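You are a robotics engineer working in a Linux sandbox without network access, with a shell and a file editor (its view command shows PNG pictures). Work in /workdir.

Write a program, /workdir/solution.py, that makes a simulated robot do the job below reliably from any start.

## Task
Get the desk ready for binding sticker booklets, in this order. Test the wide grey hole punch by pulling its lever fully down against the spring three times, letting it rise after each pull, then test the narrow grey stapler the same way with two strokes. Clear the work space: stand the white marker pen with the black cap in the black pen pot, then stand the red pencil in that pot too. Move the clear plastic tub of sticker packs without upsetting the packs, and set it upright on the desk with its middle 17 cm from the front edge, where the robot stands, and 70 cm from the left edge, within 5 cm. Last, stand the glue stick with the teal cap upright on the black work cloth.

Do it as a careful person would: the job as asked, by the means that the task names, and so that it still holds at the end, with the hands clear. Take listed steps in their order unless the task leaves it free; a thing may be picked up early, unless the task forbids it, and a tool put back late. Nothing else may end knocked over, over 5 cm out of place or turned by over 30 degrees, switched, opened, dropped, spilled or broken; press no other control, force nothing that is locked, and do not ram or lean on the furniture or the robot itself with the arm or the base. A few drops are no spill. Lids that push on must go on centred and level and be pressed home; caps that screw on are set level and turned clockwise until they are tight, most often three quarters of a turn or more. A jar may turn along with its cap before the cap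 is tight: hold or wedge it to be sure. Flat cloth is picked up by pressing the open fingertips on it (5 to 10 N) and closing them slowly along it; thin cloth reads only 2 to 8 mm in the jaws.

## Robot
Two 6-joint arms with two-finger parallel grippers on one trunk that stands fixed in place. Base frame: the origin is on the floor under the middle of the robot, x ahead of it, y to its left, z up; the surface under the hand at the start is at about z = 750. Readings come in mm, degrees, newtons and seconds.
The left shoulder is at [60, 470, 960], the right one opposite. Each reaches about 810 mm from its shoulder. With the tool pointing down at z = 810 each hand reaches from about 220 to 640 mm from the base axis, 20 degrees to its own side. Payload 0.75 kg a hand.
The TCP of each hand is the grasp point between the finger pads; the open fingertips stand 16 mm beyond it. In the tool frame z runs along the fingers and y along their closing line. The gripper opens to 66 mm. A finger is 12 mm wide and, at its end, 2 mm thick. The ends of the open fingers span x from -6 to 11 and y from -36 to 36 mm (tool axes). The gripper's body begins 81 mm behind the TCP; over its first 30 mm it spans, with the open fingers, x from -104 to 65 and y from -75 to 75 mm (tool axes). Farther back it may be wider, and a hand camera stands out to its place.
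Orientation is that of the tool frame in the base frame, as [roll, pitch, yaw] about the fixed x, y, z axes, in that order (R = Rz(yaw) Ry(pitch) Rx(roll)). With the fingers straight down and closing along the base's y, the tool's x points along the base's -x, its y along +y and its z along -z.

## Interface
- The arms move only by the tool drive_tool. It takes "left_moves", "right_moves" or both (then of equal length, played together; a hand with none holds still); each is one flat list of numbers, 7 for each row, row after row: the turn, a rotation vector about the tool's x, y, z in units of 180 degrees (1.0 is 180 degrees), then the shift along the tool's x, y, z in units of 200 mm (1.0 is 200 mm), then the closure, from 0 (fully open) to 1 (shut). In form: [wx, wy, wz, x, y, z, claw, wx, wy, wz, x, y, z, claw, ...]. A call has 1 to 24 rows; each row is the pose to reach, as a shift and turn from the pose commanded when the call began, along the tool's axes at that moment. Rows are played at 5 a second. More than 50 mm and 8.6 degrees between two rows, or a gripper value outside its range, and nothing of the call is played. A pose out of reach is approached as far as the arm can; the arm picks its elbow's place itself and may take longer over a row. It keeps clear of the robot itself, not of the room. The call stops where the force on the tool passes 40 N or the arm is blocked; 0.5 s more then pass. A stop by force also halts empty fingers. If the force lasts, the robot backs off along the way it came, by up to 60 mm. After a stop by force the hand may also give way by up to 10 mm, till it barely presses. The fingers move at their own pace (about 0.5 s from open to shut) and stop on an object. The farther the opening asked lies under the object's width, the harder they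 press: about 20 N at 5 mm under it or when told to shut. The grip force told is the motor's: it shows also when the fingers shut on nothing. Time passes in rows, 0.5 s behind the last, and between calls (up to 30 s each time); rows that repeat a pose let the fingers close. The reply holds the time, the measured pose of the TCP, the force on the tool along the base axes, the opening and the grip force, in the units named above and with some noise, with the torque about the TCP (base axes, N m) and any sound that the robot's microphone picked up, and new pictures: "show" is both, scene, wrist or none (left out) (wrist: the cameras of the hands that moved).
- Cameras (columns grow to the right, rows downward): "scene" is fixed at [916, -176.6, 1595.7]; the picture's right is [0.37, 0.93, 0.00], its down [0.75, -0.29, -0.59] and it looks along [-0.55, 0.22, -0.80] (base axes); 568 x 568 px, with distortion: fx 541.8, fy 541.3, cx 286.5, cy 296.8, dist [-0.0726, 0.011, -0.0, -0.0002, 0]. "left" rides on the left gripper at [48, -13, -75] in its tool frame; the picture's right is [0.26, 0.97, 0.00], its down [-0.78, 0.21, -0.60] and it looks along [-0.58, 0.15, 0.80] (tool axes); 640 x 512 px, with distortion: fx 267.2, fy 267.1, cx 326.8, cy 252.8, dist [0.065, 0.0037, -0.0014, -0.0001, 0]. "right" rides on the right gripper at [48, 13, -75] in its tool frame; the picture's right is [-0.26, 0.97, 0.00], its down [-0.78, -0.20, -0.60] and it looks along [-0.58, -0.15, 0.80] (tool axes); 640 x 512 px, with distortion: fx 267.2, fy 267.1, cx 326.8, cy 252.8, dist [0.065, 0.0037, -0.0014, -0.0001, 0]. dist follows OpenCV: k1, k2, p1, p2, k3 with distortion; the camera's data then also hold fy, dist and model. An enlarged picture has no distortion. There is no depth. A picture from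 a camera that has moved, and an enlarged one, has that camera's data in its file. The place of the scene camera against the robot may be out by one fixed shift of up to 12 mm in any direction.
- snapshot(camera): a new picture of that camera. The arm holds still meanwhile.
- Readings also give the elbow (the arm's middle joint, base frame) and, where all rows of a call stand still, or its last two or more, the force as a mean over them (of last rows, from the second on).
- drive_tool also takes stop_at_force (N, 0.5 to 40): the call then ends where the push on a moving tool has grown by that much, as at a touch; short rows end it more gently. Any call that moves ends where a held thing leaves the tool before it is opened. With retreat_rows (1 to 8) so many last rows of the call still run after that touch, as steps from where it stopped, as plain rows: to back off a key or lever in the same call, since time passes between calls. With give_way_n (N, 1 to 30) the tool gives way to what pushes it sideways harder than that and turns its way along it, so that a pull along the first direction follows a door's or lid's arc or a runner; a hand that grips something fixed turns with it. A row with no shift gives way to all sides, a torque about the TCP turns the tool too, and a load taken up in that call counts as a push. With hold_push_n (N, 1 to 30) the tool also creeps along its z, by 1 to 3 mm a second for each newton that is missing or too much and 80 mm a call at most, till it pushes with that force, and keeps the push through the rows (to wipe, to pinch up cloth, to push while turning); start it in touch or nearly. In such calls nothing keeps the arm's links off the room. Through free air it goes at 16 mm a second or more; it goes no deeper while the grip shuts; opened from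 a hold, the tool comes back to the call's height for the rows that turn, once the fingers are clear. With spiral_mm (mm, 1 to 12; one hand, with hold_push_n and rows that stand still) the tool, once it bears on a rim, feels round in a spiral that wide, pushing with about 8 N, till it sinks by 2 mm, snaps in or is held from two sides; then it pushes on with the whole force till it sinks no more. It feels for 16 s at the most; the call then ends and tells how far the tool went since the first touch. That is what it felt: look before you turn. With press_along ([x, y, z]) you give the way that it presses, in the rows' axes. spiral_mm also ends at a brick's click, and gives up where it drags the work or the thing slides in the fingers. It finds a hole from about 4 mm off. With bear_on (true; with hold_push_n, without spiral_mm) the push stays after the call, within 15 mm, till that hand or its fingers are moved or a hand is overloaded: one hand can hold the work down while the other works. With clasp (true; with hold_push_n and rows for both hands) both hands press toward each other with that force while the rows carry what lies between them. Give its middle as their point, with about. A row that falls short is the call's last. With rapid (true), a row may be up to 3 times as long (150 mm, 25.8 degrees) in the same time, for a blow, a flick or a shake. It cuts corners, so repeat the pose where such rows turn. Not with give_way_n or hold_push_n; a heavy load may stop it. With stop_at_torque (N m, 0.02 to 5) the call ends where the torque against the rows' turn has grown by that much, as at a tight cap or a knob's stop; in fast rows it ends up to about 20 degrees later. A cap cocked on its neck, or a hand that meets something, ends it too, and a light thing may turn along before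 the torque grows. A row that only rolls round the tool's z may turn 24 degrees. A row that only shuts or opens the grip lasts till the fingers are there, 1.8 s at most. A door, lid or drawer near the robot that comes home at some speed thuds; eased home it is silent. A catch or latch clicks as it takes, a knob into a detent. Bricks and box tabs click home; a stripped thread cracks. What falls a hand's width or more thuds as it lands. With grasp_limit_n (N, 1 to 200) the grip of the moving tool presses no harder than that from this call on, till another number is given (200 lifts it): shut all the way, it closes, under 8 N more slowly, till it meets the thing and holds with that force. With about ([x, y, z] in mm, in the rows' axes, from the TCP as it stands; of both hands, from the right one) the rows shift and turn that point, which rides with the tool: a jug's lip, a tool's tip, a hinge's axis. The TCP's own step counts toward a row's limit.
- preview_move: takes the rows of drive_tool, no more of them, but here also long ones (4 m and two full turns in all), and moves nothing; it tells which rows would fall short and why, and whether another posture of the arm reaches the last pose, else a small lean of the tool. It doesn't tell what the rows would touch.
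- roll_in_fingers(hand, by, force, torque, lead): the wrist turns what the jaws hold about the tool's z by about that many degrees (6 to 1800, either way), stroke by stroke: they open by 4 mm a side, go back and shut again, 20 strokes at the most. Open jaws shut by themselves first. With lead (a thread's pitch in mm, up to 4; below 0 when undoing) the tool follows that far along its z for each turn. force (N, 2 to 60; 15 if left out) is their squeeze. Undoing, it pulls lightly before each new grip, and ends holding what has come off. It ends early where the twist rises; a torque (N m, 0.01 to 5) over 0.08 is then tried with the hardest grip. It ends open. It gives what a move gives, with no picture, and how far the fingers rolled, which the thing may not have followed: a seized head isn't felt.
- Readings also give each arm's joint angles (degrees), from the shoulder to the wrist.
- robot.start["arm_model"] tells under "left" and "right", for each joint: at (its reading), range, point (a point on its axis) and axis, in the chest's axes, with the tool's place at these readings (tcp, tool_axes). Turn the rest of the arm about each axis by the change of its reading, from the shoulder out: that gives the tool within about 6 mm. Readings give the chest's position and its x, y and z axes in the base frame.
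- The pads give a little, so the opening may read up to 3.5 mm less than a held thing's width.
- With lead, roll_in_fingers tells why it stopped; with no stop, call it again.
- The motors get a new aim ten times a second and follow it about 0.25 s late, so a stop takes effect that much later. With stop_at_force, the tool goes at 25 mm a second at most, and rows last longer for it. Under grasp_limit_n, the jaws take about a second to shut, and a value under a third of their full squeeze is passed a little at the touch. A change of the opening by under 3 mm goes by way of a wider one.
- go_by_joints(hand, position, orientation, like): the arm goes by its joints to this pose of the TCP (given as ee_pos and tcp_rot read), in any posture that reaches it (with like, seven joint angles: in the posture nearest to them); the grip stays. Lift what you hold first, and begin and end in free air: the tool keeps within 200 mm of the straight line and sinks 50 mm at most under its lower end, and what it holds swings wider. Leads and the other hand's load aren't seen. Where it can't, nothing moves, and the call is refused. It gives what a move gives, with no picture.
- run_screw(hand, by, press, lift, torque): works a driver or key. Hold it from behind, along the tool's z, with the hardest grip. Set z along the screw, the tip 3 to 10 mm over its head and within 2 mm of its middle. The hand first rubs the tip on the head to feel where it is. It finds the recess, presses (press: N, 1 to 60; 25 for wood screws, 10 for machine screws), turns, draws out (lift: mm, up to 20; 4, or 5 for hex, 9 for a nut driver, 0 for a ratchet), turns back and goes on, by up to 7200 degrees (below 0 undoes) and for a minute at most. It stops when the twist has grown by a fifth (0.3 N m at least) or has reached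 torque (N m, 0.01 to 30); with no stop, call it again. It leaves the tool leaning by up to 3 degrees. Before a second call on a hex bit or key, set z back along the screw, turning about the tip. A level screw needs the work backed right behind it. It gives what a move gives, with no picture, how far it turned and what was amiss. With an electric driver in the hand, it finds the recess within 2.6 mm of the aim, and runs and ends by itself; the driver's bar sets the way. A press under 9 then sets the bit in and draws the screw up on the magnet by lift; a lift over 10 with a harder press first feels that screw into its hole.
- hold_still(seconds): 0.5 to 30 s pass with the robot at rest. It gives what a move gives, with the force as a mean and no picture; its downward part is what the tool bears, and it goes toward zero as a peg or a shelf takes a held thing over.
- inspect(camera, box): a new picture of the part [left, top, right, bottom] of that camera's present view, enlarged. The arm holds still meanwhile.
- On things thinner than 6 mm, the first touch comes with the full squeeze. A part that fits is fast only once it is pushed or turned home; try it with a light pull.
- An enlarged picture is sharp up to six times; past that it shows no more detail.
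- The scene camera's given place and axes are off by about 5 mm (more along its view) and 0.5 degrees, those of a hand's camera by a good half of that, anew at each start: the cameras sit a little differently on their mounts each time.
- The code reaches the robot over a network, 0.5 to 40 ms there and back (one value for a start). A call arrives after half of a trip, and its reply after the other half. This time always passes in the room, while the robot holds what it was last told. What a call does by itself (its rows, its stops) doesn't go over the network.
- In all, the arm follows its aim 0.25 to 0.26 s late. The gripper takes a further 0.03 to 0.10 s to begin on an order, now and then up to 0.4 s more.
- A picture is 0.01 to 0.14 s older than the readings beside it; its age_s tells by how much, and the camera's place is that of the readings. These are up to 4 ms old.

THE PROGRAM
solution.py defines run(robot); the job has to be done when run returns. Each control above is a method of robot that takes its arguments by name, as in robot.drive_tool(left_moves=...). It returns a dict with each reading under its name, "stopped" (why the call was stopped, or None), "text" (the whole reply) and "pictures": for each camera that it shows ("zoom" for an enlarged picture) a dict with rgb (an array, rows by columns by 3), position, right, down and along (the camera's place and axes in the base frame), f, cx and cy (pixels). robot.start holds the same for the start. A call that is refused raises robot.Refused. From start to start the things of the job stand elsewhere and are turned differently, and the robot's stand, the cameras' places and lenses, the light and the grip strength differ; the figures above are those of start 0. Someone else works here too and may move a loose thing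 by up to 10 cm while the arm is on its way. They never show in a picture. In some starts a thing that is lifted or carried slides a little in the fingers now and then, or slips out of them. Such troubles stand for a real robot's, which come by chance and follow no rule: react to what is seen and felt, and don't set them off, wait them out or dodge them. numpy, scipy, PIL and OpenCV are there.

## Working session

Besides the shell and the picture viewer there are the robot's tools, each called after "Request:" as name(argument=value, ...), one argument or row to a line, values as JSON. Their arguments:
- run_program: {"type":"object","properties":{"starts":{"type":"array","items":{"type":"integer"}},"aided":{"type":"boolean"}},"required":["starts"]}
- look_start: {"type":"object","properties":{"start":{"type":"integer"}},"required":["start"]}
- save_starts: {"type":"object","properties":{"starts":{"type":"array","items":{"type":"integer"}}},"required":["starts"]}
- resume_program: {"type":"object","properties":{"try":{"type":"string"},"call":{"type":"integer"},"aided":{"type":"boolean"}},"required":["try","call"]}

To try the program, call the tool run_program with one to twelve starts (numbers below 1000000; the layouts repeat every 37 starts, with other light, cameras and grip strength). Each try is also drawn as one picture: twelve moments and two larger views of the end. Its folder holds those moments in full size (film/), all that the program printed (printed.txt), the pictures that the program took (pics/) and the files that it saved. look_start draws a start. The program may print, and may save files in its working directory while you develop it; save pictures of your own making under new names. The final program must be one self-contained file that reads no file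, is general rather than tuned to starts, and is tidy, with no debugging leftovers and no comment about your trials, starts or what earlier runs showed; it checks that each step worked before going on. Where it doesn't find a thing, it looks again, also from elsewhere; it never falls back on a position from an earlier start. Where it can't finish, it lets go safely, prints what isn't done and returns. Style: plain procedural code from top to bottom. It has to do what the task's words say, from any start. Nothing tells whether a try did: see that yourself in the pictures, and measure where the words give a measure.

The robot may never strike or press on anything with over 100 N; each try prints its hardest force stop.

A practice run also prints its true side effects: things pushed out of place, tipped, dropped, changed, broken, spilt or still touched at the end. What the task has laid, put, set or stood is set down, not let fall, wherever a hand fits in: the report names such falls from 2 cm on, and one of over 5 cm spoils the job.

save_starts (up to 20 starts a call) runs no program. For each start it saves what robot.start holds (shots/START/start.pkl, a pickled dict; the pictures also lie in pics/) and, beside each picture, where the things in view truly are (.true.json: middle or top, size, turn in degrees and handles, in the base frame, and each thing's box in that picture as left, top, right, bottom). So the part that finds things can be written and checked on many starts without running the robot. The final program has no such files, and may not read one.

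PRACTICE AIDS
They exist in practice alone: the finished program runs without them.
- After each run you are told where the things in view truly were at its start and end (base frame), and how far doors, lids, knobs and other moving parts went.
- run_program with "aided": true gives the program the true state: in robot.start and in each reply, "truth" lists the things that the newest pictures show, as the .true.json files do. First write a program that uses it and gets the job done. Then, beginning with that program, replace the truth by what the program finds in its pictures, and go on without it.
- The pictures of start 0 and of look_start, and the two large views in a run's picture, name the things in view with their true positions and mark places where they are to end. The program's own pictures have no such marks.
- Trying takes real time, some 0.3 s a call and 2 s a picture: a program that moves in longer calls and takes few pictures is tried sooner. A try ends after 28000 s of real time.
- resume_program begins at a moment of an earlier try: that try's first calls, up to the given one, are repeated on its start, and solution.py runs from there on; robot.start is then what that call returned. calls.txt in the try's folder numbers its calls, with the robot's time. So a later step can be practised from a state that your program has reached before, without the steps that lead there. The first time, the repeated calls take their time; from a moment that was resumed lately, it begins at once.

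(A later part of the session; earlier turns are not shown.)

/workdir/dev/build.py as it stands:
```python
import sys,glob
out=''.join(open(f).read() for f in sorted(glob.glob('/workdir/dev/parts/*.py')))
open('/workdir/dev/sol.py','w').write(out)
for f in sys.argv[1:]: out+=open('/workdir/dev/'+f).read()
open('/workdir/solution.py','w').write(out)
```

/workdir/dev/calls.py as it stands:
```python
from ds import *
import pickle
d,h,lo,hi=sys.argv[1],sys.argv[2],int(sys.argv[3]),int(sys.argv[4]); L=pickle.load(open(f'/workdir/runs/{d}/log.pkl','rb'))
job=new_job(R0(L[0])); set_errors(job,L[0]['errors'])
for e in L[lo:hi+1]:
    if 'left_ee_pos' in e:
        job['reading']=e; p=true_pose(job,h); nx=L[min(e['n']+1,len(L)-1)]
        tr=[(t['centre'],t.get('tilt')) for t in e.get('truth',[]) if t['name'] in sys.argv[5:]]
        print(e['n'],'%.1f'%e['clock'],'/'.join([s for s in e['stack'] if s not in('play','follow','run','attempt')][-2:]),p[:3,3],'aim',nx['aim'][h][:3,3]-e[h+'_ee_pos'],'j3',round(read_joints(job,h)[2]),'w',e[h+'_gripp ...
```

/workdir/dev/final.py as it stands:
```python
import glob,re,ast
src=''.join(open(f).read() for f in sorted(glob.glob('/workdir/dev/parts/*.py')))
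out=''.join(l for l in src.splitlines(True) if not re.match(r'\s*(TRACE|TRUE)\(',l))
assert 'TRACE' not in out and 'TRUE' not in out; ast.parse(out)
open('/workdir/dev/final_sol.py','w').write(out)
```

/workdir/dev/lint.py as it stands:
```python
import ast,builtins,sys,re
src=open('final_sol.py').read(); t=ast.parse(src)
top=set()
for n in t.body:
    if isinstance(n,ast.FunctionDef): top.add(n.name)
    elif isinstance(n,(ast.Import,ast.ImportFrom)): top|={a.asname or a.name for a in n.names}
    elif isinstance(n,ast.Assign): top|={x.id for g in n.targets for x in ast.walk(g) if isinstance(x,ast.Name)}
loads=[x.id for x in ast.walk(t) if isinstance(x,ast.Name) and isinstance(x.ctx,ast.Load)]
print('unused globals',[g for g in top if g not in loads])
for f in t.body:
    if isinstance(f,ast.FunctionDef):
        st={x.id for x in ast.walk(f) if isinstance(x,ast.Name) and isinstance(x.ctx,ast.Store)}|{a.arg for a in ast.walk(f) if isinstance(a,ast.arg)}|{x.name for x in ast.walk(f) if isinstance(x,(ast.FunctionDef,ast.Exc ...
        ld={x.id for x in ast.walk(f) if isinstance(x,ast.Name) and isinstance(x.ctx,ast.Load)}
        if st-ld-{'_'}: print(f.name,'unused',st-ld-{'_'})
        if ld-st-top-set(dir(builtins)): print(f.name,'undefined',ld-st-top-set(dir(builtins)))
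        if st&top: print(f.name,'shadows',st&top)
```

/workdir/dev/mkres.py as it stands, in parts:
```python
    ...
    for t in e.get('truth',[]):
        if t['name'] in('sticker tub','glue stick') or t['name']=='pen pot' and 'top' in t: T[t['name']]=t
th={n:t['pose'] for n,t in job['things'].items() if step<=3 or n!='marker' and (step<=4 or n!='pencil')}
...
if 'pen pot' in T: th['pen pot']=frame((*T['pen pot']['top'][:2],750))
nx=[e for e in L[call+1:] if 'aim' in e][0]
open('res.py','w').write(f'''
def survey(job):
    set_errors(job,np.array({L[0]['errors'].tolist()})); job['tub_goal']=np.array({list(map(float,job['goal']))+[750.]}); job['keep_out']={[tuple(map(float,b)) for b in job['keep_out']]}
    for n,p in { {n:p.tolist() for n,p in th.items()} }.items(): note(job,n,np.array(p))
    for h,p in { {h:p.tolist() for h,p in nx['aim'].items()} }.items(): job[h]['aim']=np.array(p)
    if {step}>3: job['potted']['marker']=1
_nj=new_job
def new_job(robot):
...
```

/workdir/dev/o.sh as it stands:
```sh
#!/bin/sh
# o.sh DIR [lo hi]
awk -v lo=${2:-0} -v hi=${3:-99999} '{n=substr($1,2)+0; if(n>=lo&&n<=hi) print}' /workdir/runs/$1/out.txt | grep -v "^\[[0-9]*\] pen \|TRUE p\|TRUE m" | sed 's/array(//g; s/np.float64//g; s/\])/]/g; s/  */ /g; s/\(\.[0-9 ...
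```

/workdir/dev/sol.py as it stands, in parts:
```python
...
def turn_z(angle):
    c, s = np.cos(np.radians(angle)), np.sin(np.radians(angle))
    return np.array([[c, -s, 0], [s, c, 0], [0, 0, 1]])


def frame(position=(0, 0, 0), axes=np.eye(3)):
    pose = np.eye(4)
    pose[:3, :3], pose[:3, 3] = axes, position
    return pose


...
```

View /workdir/runs/025_start113/film.png

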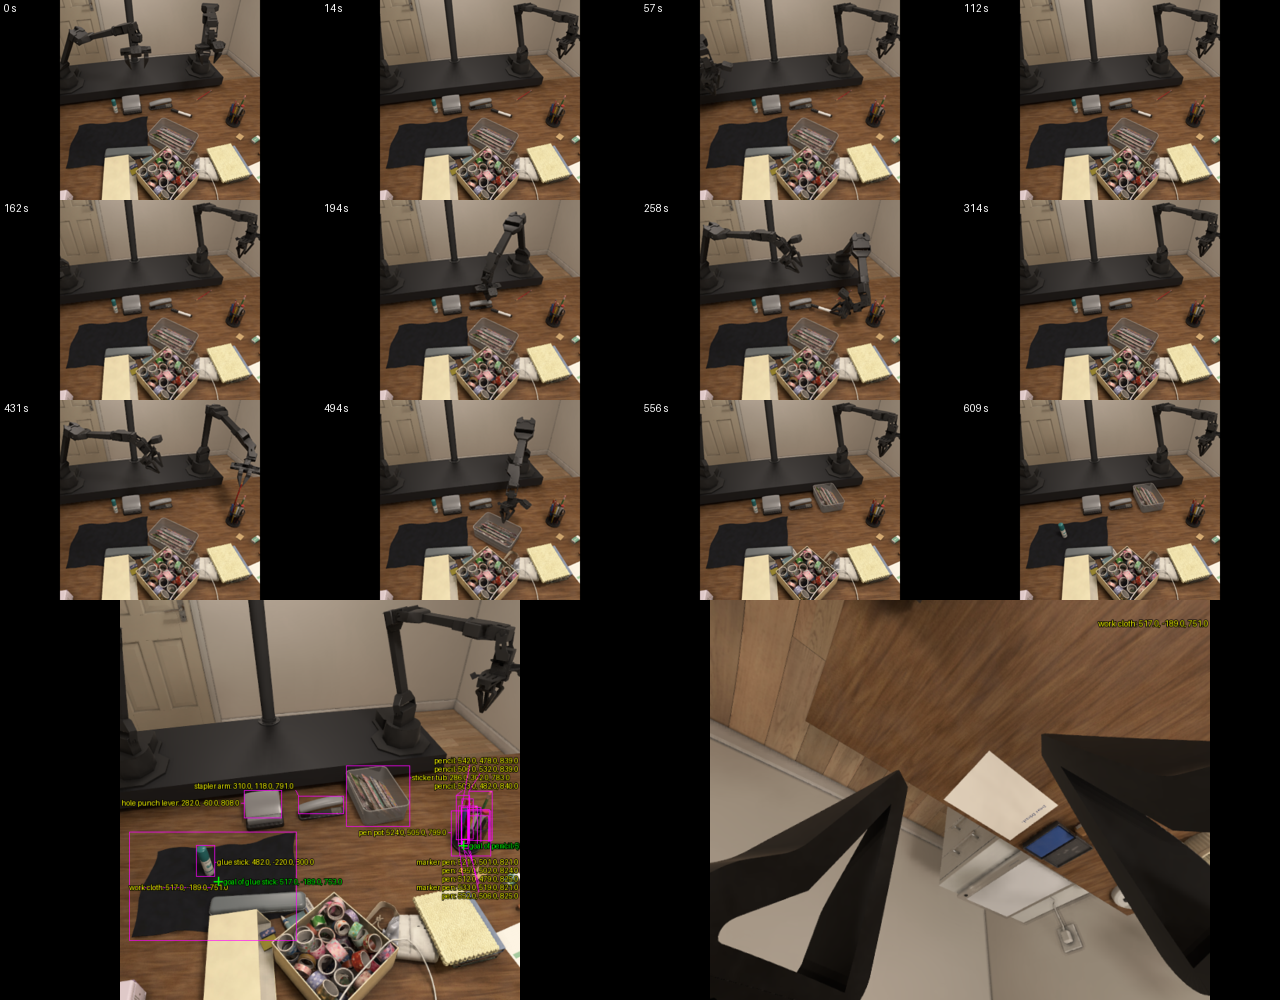

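```bash
cd /workdir/dev; ./o.sh 025_start113 150 200 | cut -c1-200 | head -50; python3 calls.py 025_start113 left 158 182 pencil | cut -c1-220
```

```text
[153] fit ['pencil'] [256.1 439.6 754. ] 121 [0.88, 0.7, 0.71, 0.88]
[160] fit ['pencil'] [256.4 391.3 754. ] -60 [0.73, 0.68, 0.7, 0.0]
[160] last look pencil [ 0. 0. 179.9] [-41.7 24.3 0. ] 0.0 0.73
[160] Trouble: the pencil has been moved.
[160] 
[164] fit ['pencil'] [262.7 376. 754. ] 118 [0.92, 0.7, 0.69, 0.69]
[169] fit ['pen pot'] [526.9 508.4 750. ] 0 [0.91, 0.46, 0.26, 0.91]
[169] top red marker [ 9.8 12.7 139.7] [ 0.7 -1. -57.3] 1.02
[169] top marker [ -1.5 -4.9 138.2] [ 1.4 -1.5 -57.3] 0.44
[176] fit ['pencil'] [263. 375.8 754. ] 119 [0.88, 0.7, 0.69, 0.88]
[180] fit ['pencil'] [262.5 377. 754. ] 119 [0.89, 0.7, 0.65, 0.89]
[180] last look pencil [ 0. 0. -0.2] [ 1.3 -0.1 0. ] 0.87 0.89
[182] take pencil ([-0.2, -0. , 0.1], [-0.4, 0.2, 0.3]) 6.2 [-10.8, 7.5, 10.2]
[186] entry ((30.47), [-24. , -13.5, 0. ], 13.0, -36) 1116
[190] fit ['pen pot'] [527.3 508.1 750. ] 0 [0.88, 0.28, 0.27, 0.88]
[190] held True [8.4] [8.9] ([ 0. , 0.3, -0.1], [-1.9, 1.2, 0.4]) tip [500.3 491.1 943. ] axis [-0.1 -0.6]
[193] held True [8.1] [9.] ([ 0. , -0. , -0.1], [-0.4, -0.8, 0.1]) tip [504.3 496.7 904. ] axis [0.2 0.2]
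[193] at [1. 2.1 1. ] [1.0, 1.1, 6.6]
[193] pot [9.1] [-0.1 0.2 0. ]
[196] held True [8.2] [9.1] ([0. , 0.1, 0.2], [ 0.7, -0.2, -0.2]) tip [503. 493.7 876.3] axis [-0.2 -0.3]
[196] at [-0.3 -0.9 0.3] [0.4, 1.4, 7.2]
[196] pot [8.8] [-0.3 0.1 0. ]
[199] held True [8.1] [9.2] ([ 0. , -0.1, -0.1], [-0.2, 0.2, -0. ]) tip [503.7 493.8 847.9] axis [0.1 0.1]
[199] at [ 0.4 -0.7 -0.1] [1.8, 1.8, 6.4]
[199] pot [8.9] [-0.4 0.3 0. ]
[200] stage [-0. -0.4 69.9] [-0.1, 0.4, 5.7]
158 351.3 move/settle [287.5 385.5 779.4] aim [ 3.7 -4.3  3.8] j3 123 w 28.1 F [-0.4, 0.5, -6.2]  ([260.0, 373.0, 754.0], 0) ([506.0, 532.0, 839.0], 83) ([542.0, 478.0, 839.0], 96)
161 356.1 park/travel [342.6 508.3 912.2] aim [2.5 1.4 8.6] j3 117 w 28.1 F [-0.8, -0.2, -10.5]  ([260.0, 373.0, 754.0], 0) ([506.0, 532.0, 839.0], 83) ([542.0, 478.0, 839.0], 96)
162 359.2 park/travel [ 278.9  622.7 1046.4] aim [-0.4  0.   9. ] j3 111 w 28.1 F [3.4, 1.1, -8.4]  ([260.0, 373.0, 754.0], 0) ([506.0, 532.0, 839.0], 83) ([542.0, 478.0, 839.0], 96)
165 366.0 watch_pot/travel [ 279.   623.3 1048. ] aim [-0.5 -0.6  7.4] j3 110 w 28.1 F [3.6, 2.2, -3.8]  ([260.0, 373.0, 754.0], 0) ([506.0, 532.0, 839.0], 83) ([542.0, 478.0, 839.0], 96)
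166 370.1 watch_pot/travel [ 279.3  623.3 1048.9] aim [-0.8 -0.6  6.5] j3 110 w 28.1 F [4.8, 1.5, -3.8]  ([260.0, 373.0, 754.0], 0) ([506.0, 532.0, 839.0], 83)
170 378.0 park/travel [ 279.1  623.6 1050. ] aim [-0.6 -0.9  5.4] j3 110 w 28.1 F [4.7, 2.6, -1.0]  ([260.0, 373.0, 754.0], 0) ([506.0, 532.0, 839.0], 83) ([542.0, 478.0, 839.0], 96)
171 382.1 park/travel [ 279.   623.6 1050.4] aim [-0.5 -0.9  5. ] j3 110 w 28.1 F [3.9, 2.4, -0.9]  ([260.0, 373.0, 754.0], 0) ([506.0, 532.0, 839.0], 83) ([542.0, 478.0, 839.0], 96)
172 383.5 open_fingers/set_fingers [ 279.   623.6 1050.5] aim [-0.5 -0.9  4.9] j3 110 w 66.2 F [2.7, 2.1, -0.6]  ([260.0, 373.0, 754.0], 0) ([506.0, 532.0, 839.0], 83) ([542.0, 478.0, 839.0], 96)
173 387.1 approach/travel [355.5 469.  935.6] aim [ 2.9 -0.9 -1.4] j3 109 w 66.2 F [-11.6, 0.7, 1.0]  ([260.0, 373.0, 754.0], 0) ([506.0, 532.0, 839.0], 83) ([542.0, 478.0, 839.0], 96)
174 390.6 approach/travel [297.3 319.3 824. ] aim [-0.7 -2.  -2.1] j3 107 w 66.2 F [-6.1, 6.2, 5.2]  ([260.0, 373.0, 754.0], 0) ([542.0, 478.0, 839.0], 96) ([506.0, 532.0, 839.0], 83)
177 393.5 reach_down/set_fingers [297.6 318.7 823.1] aim [-1.  -1.4 -1.2] j3 107 w 28.1 F [-8.4, 6.9, 2.6]  ([260.0, 373.0, 754.0], 0) ([542.0, 478.0, 839.0], 96) ([506.0, 532.0, 839.0], 83)
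178 395.2 reach_down/move [293.1 319.9 783. ] aim [-0.9 -0.7 -3.2] j3 107 w 28.1 F [-6.4, 4.4, 6.3]  ([260.0, 373.0, 754.0], 0) ([542.0, 478.0, 839.0], 96) ([506.0, 532.0, 839.0], 83)
181 397.7 reach_down/move [292.5 321.1 768.4] aim [-0.5 -0.8 -3.5] j3 107 w 28.1 F [-8.0, 5.7, 6.5]  ([260.0, 373.0, 754.0], 0) ([542.0, 478.0, 839.0], 96)
182 399.0 take/set_fingers [292.7 321.3 768.2] aim [-0.7 -0.9 -3.3] j3 107 w 6.2 F [-10.8, 7.5, 10.2]  ([260.0, 373.0, 754.0], 1) ([542.0, 478.0, 839.0], 96)
```

```bash
cd /workdir/dev; python3 final.py; python3 lint.py; wc -l final_sol.py; cat parts/40_pictures.py
```

```text
unused globals ['run']
1948 final_sol.py


# ------------------------------------------------------------------------------------------------ pictures

WOOD_TINT = np.float32([0.29, 0.36])  # the logarithms of red over green and of green over blue
BRIGHTEST = np.log(255 + 6)


def eye_pose(job, view):
    """The calibrated pose of the camera that took a picture."""
    if view["camera"] == "scene":
        return view["told_eye"] @ twist(job["scene_error"])
    hand, arm = view["camera"], job[view["camera"]]
    mount = np.linalg.inv(tool_at(hand, view["joints"][hand])) @ view["told_eye"]
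    tool = shifted(tool_at(hand, view["joints"][hand] + arm["offsets"]), arm["base_error"])
    return tool @ mount @ twist(arm["mount_error"])


def make_view(job, camera, picture):
    view = {"camera": camera, "rgb": np.asarray(picture["rgb"]),
            "lens": np.array([[picture["f"], 0, picture["cx"]], [0, picture.get("fy", picture["f"]), picture["cy"]],
                              [0, 0, 1]]),
            "dist": np.array(picture.get("dist", np.zeros(5)), float),
            "told_eye": frame(picture["position"], Rotation.from_matrix(
                np.transpose([picture["right"], picture["down"], picture["along"]])).as_matrix()),
            "joints": {hand: read_joints(job, hand) for hand in SIDE},
            "openings": {hand: opening_of(job, hand) for hand in SIDE}}
    view["eye"] = eye_pose(job, view)
    view["open"] = unblocked(job, view)
    view["logs"] = np.log(cv2.GaussianBlur(np.float32(view["rgb"]), (0, 0), 0.6) + 6)
    view["colours"] = colour_maps(job, view)
    return view


def look(job, camera):
    view = make_view(job, camera, job["robot"].snapshot(camera=camera)["pictures"][camera])
    job["last_view"][camera] = view
    return view


def zoom(job, camera, point, radius):
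    """An enlarged picture of the surroundings of a point; None if the camera does not see it."""
    last = job["last_view"][camera]
    height, width = last["rgb"].shape[:2]
    (u, v), depth = project(last, point), (point - last["eye"][:3, 3]) @ last["eye"][:3, 2]
    if depth < 50 or not (0 < u < width and 0 < v < height):
        return None
    half = int(np.clip(last["lens"][0, 0] * radius / depth, height / 12, height / 2 - 2))
    u, v = int(np.clip(u, half, width - half)), int(np.clip(v, half, height - half))
    reply = job["robot"].inspect(camera=camera, box=[u - half, v - half, u + half, v + half])
    return make_view(job, camera, reply["pictures"]["zoom"])


def project(view, points):
    """The pixels of points in the base frame; points behind the camera fall far outside the picture."""
    x, y, z = np.moveaxis((np.asarray(points, float) - view["eye"][:3, 3]) @ view["eye"][:3, :3], -1, 0)
    k1, k2, p1, p2, _ = view["dist"]
    ahead = z > 0.35 * np.hypot(x, y)
    x, y = x / np.where(ahead, z, 1e9), y / np.where(ahead, z, 1e9)
    r2 = x * x + y * y
    scale = 1 + k1 * r2 + k2 * r2 * r2
    u = view["lens"][0, 0] * (x * scale + 2 * p1 * x * y + p2 * (r2 + 2 * x * x)) + view["lens"][0, 2]
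    v = view["lens"][1, 1] * (y * scale + p1 * (r2 + 2 * y * y) + 2 * p2 * x * y) + view["lens"][1, 2]
    return np.where(ahead[..., None], np.stack([u, v], -1), -9999)


def sample(image, pixels):
    grid = np.float32(pixels if pixels.ndim == 3 else pixels[None])
    values = cv2.remap(image, grid[..., 0], grid[..., 1], cv2.INTER_LINEAR)
    return values if pixels.ndim == 3 else values[0]


def level_grid(xs, ys, z):
    return np.stack(np.broadcast_arrays(xs[:, None], ys[None, :], z), -1).astype(float)


def ramp(values, low, high):
    return np.clip((values - low) / (high - low), 0, 1)


def wood_in(job, view, tones):
    """The tint and the level of the desk's wood in a picture. A camera's first guess is taken in front of the robot."""
    if view["camera"] not in job["wood"]:
        pixels = project(view, level_grid(np.arange(200, 480, 8), np.arange(-500, 700, 8), DESK))
        job["wood"][view["camera"]] = np.median(sample(tones, pixels)[sample(view["open"], pixels) > 0], axis=0)
    for spread in (0.14, 0.1):
        like = (np.abs(tones - job["wood"][view["camera"]]) < [spread, spread, 0.9]).all(-1) & (view["open"] > 0)
        if like.mean() > 0.05:
            job["wood"][view["camera"]] = np.median(tones[like], axis=0)
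    return job["wood"][view["camera"]]


def colour_maps(job, view):
    """How much each pixel is of each colour, from 0 to 255, judged against the desk's wood in the same picture."""
    tones = view["logs"] @ np.float32([[1, 0, 1 / 3], [-1, 1, 1 / 3], [0, -1, 1 / 3]])
    wood = wood_in(job, view, tones)
    (a, b, level), white = np.moveaxis(tones - wood, -1, 0), min(0.65, 0.7 * (BRIGHTEST - wood[2]))
    greyness = -(a * WOOD_TINT[0] + b * WOOD_TINT[1]) / (WOOD_TINT @ WOOD_TINT)
    redness = (a * WOOD_TINT[1] - b * WOOD_TINT[0]) / np.linalg.norm(WOOD_TINT)
    grey = ramp(greyness, 0.45, 0.8) * ramp(greyness, 1.7, 1.35) * ramp(np.abs(redness), 0.25, 0.15)
    maps = {"wood": ramp(greyness, 0.7, 0.35) * ramp(greyness, -0.8, -0.5) * ramp(np.abs(redness), 0.2, 0.1),
            "light": grey * ramp(level, -0.15, 0.25), "white": grey * ramp(level, 0.3 * white, white),
            "dark": np.maximum(grey * ramp(level, 0.0, -0.4), ramp(level, -0.9, -1.3)),
            "red": ramp(redness, 0.12, 0.35) * ramp(greyness, 0.9, 0.6),
            "bright": ramp(level, -0.1, 1.5 * white) * ramp(greyness, 0.3, 0.7),
            "teal": ramp(a, -0.55, -0.85) * ramp(np.abs(b + 0.36), 0.3, 0.18), "blue": ramp(b, -0.6, -0.85),
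            "green": ramp(a, -0.4, -0.55) * ramp(b, -0.2, 0), "yellow": ramp(b, 0.3, 0.6) * ramp(a, -0.4, -0.25)}
    return {name: np.uint8(255.5 * image) for name, image in maps.items()}


def unblocked(job, view):
    """1 where a picture shows neither the arms nor the camera's own fingers."""
    mask = np.ones(view["rgb"].shape[:2], np.uint8)
    for hand in SIDE:
        joints, opening = as_true(job, hand, view["joints"][hand]), view["openings"][hand]
        if hand == view["camera"]:
            wedge = np.array([[x * half, opening / 2 + y, z] for x in (-1, 1) for z, half, reach in
                              ((19, 9, 6), (-20, 14, 26), (-38, 18, 60), (-72, 24, 70)) for y in (-3, reach)])
            for sign in (-1, 1):
                rays = place(np.linalg.inv(view["eye"]) @ tool_at(hand, joints), wedge * [1, sign, 1])
                pixels = rays[:, :2] / np.maximum(rays[:, 2:], 2) * view["lens"][0, 0] + view["lens"][:2, 2]
                cv2.fillConvexPoly(mask, cv2.convexHull(np.int32(np.clip(pixels, -2e4, 2e4))), 0)
        else:
            balls = np.r_[arm_balls(hand, joints, opening), rod_balls(shoulder(hand), elbow(hand, joints), 36)]
            depths = (balls[:, :3] - view["eye"][:3, 3]) @ view["eye"][:3, 2]
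            for pixel, radius, depth in zip(project(view, balls[:, :3]), balls[:, 3], depths):
                if pixel[0] > -9000:
                    cv2.circle(mask, np.int32(pixel), int(view["lens"][0, 0] * (1.2 * radius + 2) / depth), 0, -1)
    return mask


def gather(views, colour, points):
    """The mean colour value of points over the views that show them, and how many views do."""
    total, count = 0, 0
    for view in views:
        pixels = project(view, points)
        shown = np.float32(sample(view["open"], pixels))
        total, count = total + shown * sample(view["colours"][colour], pixels), count + shown
    return total / 255 / np.maximum(count, 1), count


# --------------------------------------------------------------------------------------------- calibration

GRAIN_STEP = 1.5
GRAIN_XS, GRAIN_YS = np.arange(80, 900, GRAIN_STEP), np.arange(-850, 950, GRAIN_STEP)


def grain(view):
    """The desk's grain seen from above, and where the picture shows it."""
    pixels = project(view, level_grid(GRAIN_XS, GRAIN_YS, DESK))
    wood = cv2.erode(np.float32(sample(view["colours"]["wood"] * view["open"], pixels) > 178), np.ones((3, 3)))
    level = sample(view["logs"].mean(-1), pixels)
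    mean = cv2.GaussianBlur(level * wood, (0, 0), 4) / (cv2.GaussianBlur(wood, (0, 0), 4) + 1e-3)
    return cv2.GaussianBlur(np.clip(level - mean, -0.15, 0.15) * wood, (0, 0), 0.7), wood


def sight_lines(view, points):
    return unit(place(np.linalg.inv(view["eye"]), points))


def match_grain(scene, view, reach):
    """Pairs of sight lines, of the scene camera and of a hand's camera, to the same spots of the grain."""
    (known, known_wood), (seen, seen_wood), half = grain(scene), grain(view), 14
    margin, size = half + reach, (2 * half + 1, 2 * half + 1)
    usable = (cv2.blur(seen_wood, size) > 0.85) & (cv2.blur(known_wood, size) > 0.5)
    spots = np.argwhere(usable[margin:-margin - 1:9, margin:-margin - 1:9]) * 9 + margin
    pairs = []
    for i, j in np.random.default_rng(0).permutation(spots)[:150]:
        fit = cv2.matchTemplate(known[i - margin:i + margin + 1, j - margin:j + margin + 1],
                                seen[i - half:i + half + 1, j - half:j + half + 1], cv2.TM_CCOEFF_NORMED)
        _, peak, _, (c, r) = cv2.minMaxLoc(fit)
        if peak > 0.65 and 0 < r < 2 * reach and 0 < c < 2 * reach:
            low, high = np.array([fit[r - 1, c], fit[r, c - 1]]), np.array([fit[r + 1, c], fit[r, c + 1]])
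            shift = np.array([r, c]) - reach + 0.5 * (low - high) / (low - 2 * peak + high - 1e-9)
            point = np.array([GRAIN_XS[i], GRAIN_YS[j], DESK])
            pairs.append([point + np.r_[shift * GRAIN_STEP, 0], point])
    pairs = np.reshape(pairs, (-1, 2, 3))
    return sight_lines(scene, pairs[:, 0]), sight_lines(view, pairs[:, 1])


def set_errors(job, errors):
    job["scene_error"] = errors[:6]
    for hand, own in zip(SIDE, np.split(errors[6:], 2)):
        job[hand]["offsets"], job[hand]["mount_error"], job[hand]["base_error"] = np.split(own, [6, 12])


def mismatch(job, scene, view, pairs):
    """By how many thousandths of a radian the hand camera's sight lines miss the spots."""
    eye = eye_pose(job, scene)
    rays = pairs[0] @ eye[:3, :3].T
    spots = eye[:3, 3] + rays * (DESK - eye[2, 3]) / rays[:, 2:]
    return 1000 * (unit(place(np.linalg.inv(eye_pose(job, view)), spots)) - pairs[1])


def calibrate(job, scene, views):
    """Fit the joints' offsets and the cameras' errors so that all pictures agree on the desk's grain."""
    spread = np.r_[0.5, 0.5, 0.5, 11, 11, 11,
                   np.tile([1, 0.5, 0.6, 3.5, 2, 2.5, 0.3, 0.3, 0.3, 2.5, 2.5, 3.5, 4, 4, 3], 2)]

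    def residuals(errors, matches, scale):
        set_errors(job, errors * spread)
        misses = [mismatch(job, scene, view, pairs) / scale for view, pairs in matches]
        return np.concatenate([(miss / (1 + (miss ** 2).sum(1, keepdims=True)) ** 0.42).ravel() * 0.5
                               for miss in misses] + [errors])

    errors = np.zeros(len(spread))
    for reach, scales in ((45, (60, 15, 5)), (12, (8, 2.5)), (4, (2,))):
        matches = [(view, match_grain(scene, view, reach)) for view in views]
        for scale in scales:
            errors = least_squares(residuals, errors, args=(matches, scale), max_nfev=25, ftol=1e-4).x
        set_errors(job, errors * spread)
        for view in [scene] + views:
            view["eye"] = eye_pose(job, view)
    for view in [scene] + views:
        view["open"] = unblocked(job, view)
    agreed = [view["camera"] for view, pairs in matches
              if (np.linalg.norm(mismatch(job, scene, view, pairs), axis=1) < 5).sum() >= 15]
    return all(agreed.count(hand) >= 3 for hand in SIDE)
```

```bash
cd /workdir/dev; ./o.sh 024_start113 150 185 | cut -c1-200 | head -30; sed -n 160,172p ../runs/024_start113/calls.txt | cut -c1-150; python3 - <<'E'
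s=open('mkres.py').read()
s=s.replace("    if {step}>3: job['potted']['marker']=1\n","")
s=s.replace("if t['name'] in('sticker tub','glue stick') or","if t['name']=='pencil' and t.get('tilt',0)<20 and t['centre'][2]<760 or t['name'] in('sticker tub','glue stick') or")
s=s.replace("nx=[e for","if 'pencil' in T and 'pencil' in th: th['pencil']=frame((*T['pencil']['centre'][:2],th['pencil'][2,3]),turn_z(T['pencil']['yaw']))\nnx=[e for")
open('mkres.py','w').write(s)
E
python3 mkres.py 024_start113 166 4; cat res.py | cut -c1-300
```

```text
[156] fit ['pencil'] [184.2 437.1 754. ] 116 [0.78, 0.76, 0.68, 0.0]
[159] fit ['pencil'] [184.9 361.3 754. ] 116 [0.75, 0.63, 0.55, 0.16]
[162] fit ['pencil'] [184.2 366.3 754. ] 114 [0.91, 0.65, 0.84, 0.91]
[164] Trouble: the hand was stopped over the pencil.
[164] 
[172] fit ['pen pot'] [526.5 507.9 750. ] 0 [0.92, 0.27, 0.27, 0.92]
[172] top red marker [ 9.8 11.6 139.7] [ 1. -0.6 -57.3] 1.07
[172] top marker [ -2.3 -6.4 137.6] [ -2.5 2.2 -57.2] 0.36
[172] Trouble: no hand gets at the pencil.
[172] 
[180] fit ['pen pot'] [526.6 507.9 750. ] 0 [0.91, 0.5, 0.27, 0.91]
[180] top red marker [ 9.7 11.7 139.7] [ 1.3 -0.5 -57.3] 1.07
[180] top marker [ -2.6 -6.5 137.9] [ -1.9 1.8 -57.2] 0.37
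[180] Trouble: no hand gets at the pencil.
[180] 
160 357.1 s drive_tool
161 357.1 s snapshot
162 357.2 s inspect
163 359.6 s drive_tool
164 360.9 s drive_tool
165 364.4 s drive_tool
166 367.5 s drive_tool
167 367.5 s snapshot
168 372.8 s drive_tool
169 376.9 s drive_tool
170 376.9 s snapshot
171 377.0 s inspect
172 377.2 s inspect


def survey(job):
    set_errors(job,np.array([-0.2620648573628721, -0.19417373036700236, 0.08570171730162895, 5.228847686099533, 7.453432123049878, -5.471552265579665, 1.091302574495778, 0.38498181703296086, -0.006748026616848261, -4.438956893623221, -0.7856228382462828, -1.2253970870781927, 0.44570850685683444, -0.
    for n,p in {'hole punch': [[-1.0, 1.2246467991473532e-16, 0.0, 290.0], [-1.2246467991473532e-16, -1.0, 0.0, -60.0], [0.0, 0.0, 1.0, 750.0], [0.0, 0.0, 0.0, 1.0]], 'stapler': [[6.123233995736766e-17, -1.0, 0.0, 310.0], [1.0, 6.123233995736766e-17, 0.0, 120.0], [0.0, 0.0, 1.0, 750.0], [0.0, 0.0, 0
    for h,p in {'left': [[-0.7893539028059147, -0.6112301004300303, 0.05760364965317416, 284.5264091816214], [-0.6138905849011744, 0.786982014448963, -0.06162514668174065, 614.496957602014], [-0.007665891648371639, -0.08400638822224836, -0.9964357284055447, 1055.8645924456298], [0.0, 0.0, 0.0, 1.0]]
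_nj=new_job
def new_job(robot):
    job=_nj(robot); survey(job); return job
STEPS[:]=STEPS[4:]
```

```bash
cd /workdir/dev; python3 build.py res.py logger.py; tail -5 ../solution.py | cut -c1-120
```

```text
    try: _run(_Robot(robot))
    except Exception: print(_tb.format_exc()); _print('CRASH')
    finally:
        j=_JOB['job']; _LOG[0]['errors']=np.concatenate([j['scene_error']]+[j[h][k] for h in SIDE for k in('offsets','mo
        _pickle.dump(_LOG,open('log.pkl','wb')); open('out.txt','w').write('\n'.join(_OUT)+'\n')
```

Request:
resume_program(
  try="024_start113",
  call=166,
  aided=true,
)

```text
start 113: the program ran to its end; ended at 668 s after 166 calls; force stops 0; side effects: none; picture: runs/026_start113/film.png
truly, at the start (base frame, mm): hole punch lever middle [280.0, -60.0, 808.0], turned to -0.0 degrees (shut 0.0, open 16.0); stapler arm middle [310.0, 119.0, 791.0], turned to -0.0 degrees (shut 0.0, open 9.0); marker pen middle [394.0, 231.0, 759.0], turned -127.0 degrees; pen pot top [524.0, 505.0, 754.0], turned -117.0 degrees; pencil middle [252.0, 437.0, 754.0], turned -60.0 degrees; sticker tub middle [589.0, 127.0, 783.0], turned -135.0 degrees; desk front strip top [225.0, 100.0, 750.0], turned -90.0 degrees; glue stick middle [300.0, -161.0, 798.0], turned 136.0 degrees; work cloth middle [517.0, -189.0, 751.0]; hole punch middle [290.0, -60.0, 769.0], turned -90.0 degrees; stapler middle [310.0, 120.0, 766.0], turned -90.0 degrees; pen middle [495.0, 502.0, 825.0], turned 3.0 degrees; pen middle [510.0, 480.0, 825.0], turned 65.0 degrees; pencil middle [506.0, 532.0, 839.0], turned -55.0 degrees; pencil middle [542.0, 478.0, 839.0], turned 124.0 degrees; marker pen middle [533.0, 519.0, 821.0], turned -11.0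 degrees
truly, at the end (base frame, mm): hole punch lever middle [281.0, -60.0, 808.0], turned to -0.0 degrees (shut 0.0, open 16.0); stapler arm middle [310.0, 118.0, 791.0], turned to -0.0 degrees (shut 0.0, open 9.0); marker pen middle [518.0, 499.0, 821.0], turned 31.0 degrees; pen pot top [524.0, 505.0, 754.0], turned -117.0 degrees; pencil middle [497.0, 487.0, 840.0], turned -142.0 degrees; sticker tub middle [288.0, 305.0, 783.0], turned -179.0 degrees; desk front strip top [225.0, 100.0, 750.0], turned -90.0 degrees; glue stick middle [481.0, -219.0, 800.0], turned 132.0 degrees; work cloth middle [517.0, -189.0, 751.0]; pencil middle [506.0, 532.0, 839.0], turned -55.0 degrees; pen middle [495.0, 502.0, 824.0], turned 3.0 degrees; pen middle [510.0, 480.0, 825.0], turned 65.0 degrees; marker pen middle [533.0, 519.0, 821.0], turned -10.0 degrees; pencil middle [542.0, 478.0, 839.0], turned 124.0 degrees; pen middle [552.0, 506.0, 825.0], turned 179.0 degrees; pen pot middle [524.0, 505.0, 799.0], turned -117.0 degrees
truly, parts that move: hole punch lever turns from 0 (shut) to 16 (open) degrees: -0 at the start, -0 to 16 on the way, -0 at the end; stapler arm turns from 0 (shut) to 9 (open) degrees: -0 at the start, -0 to 9 on the way, -0 at the end; pen case lid turns from 0 (shut) to 115 (open) degrees: -0 at the start, -0 to -0 on the way, -0 at the end
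```

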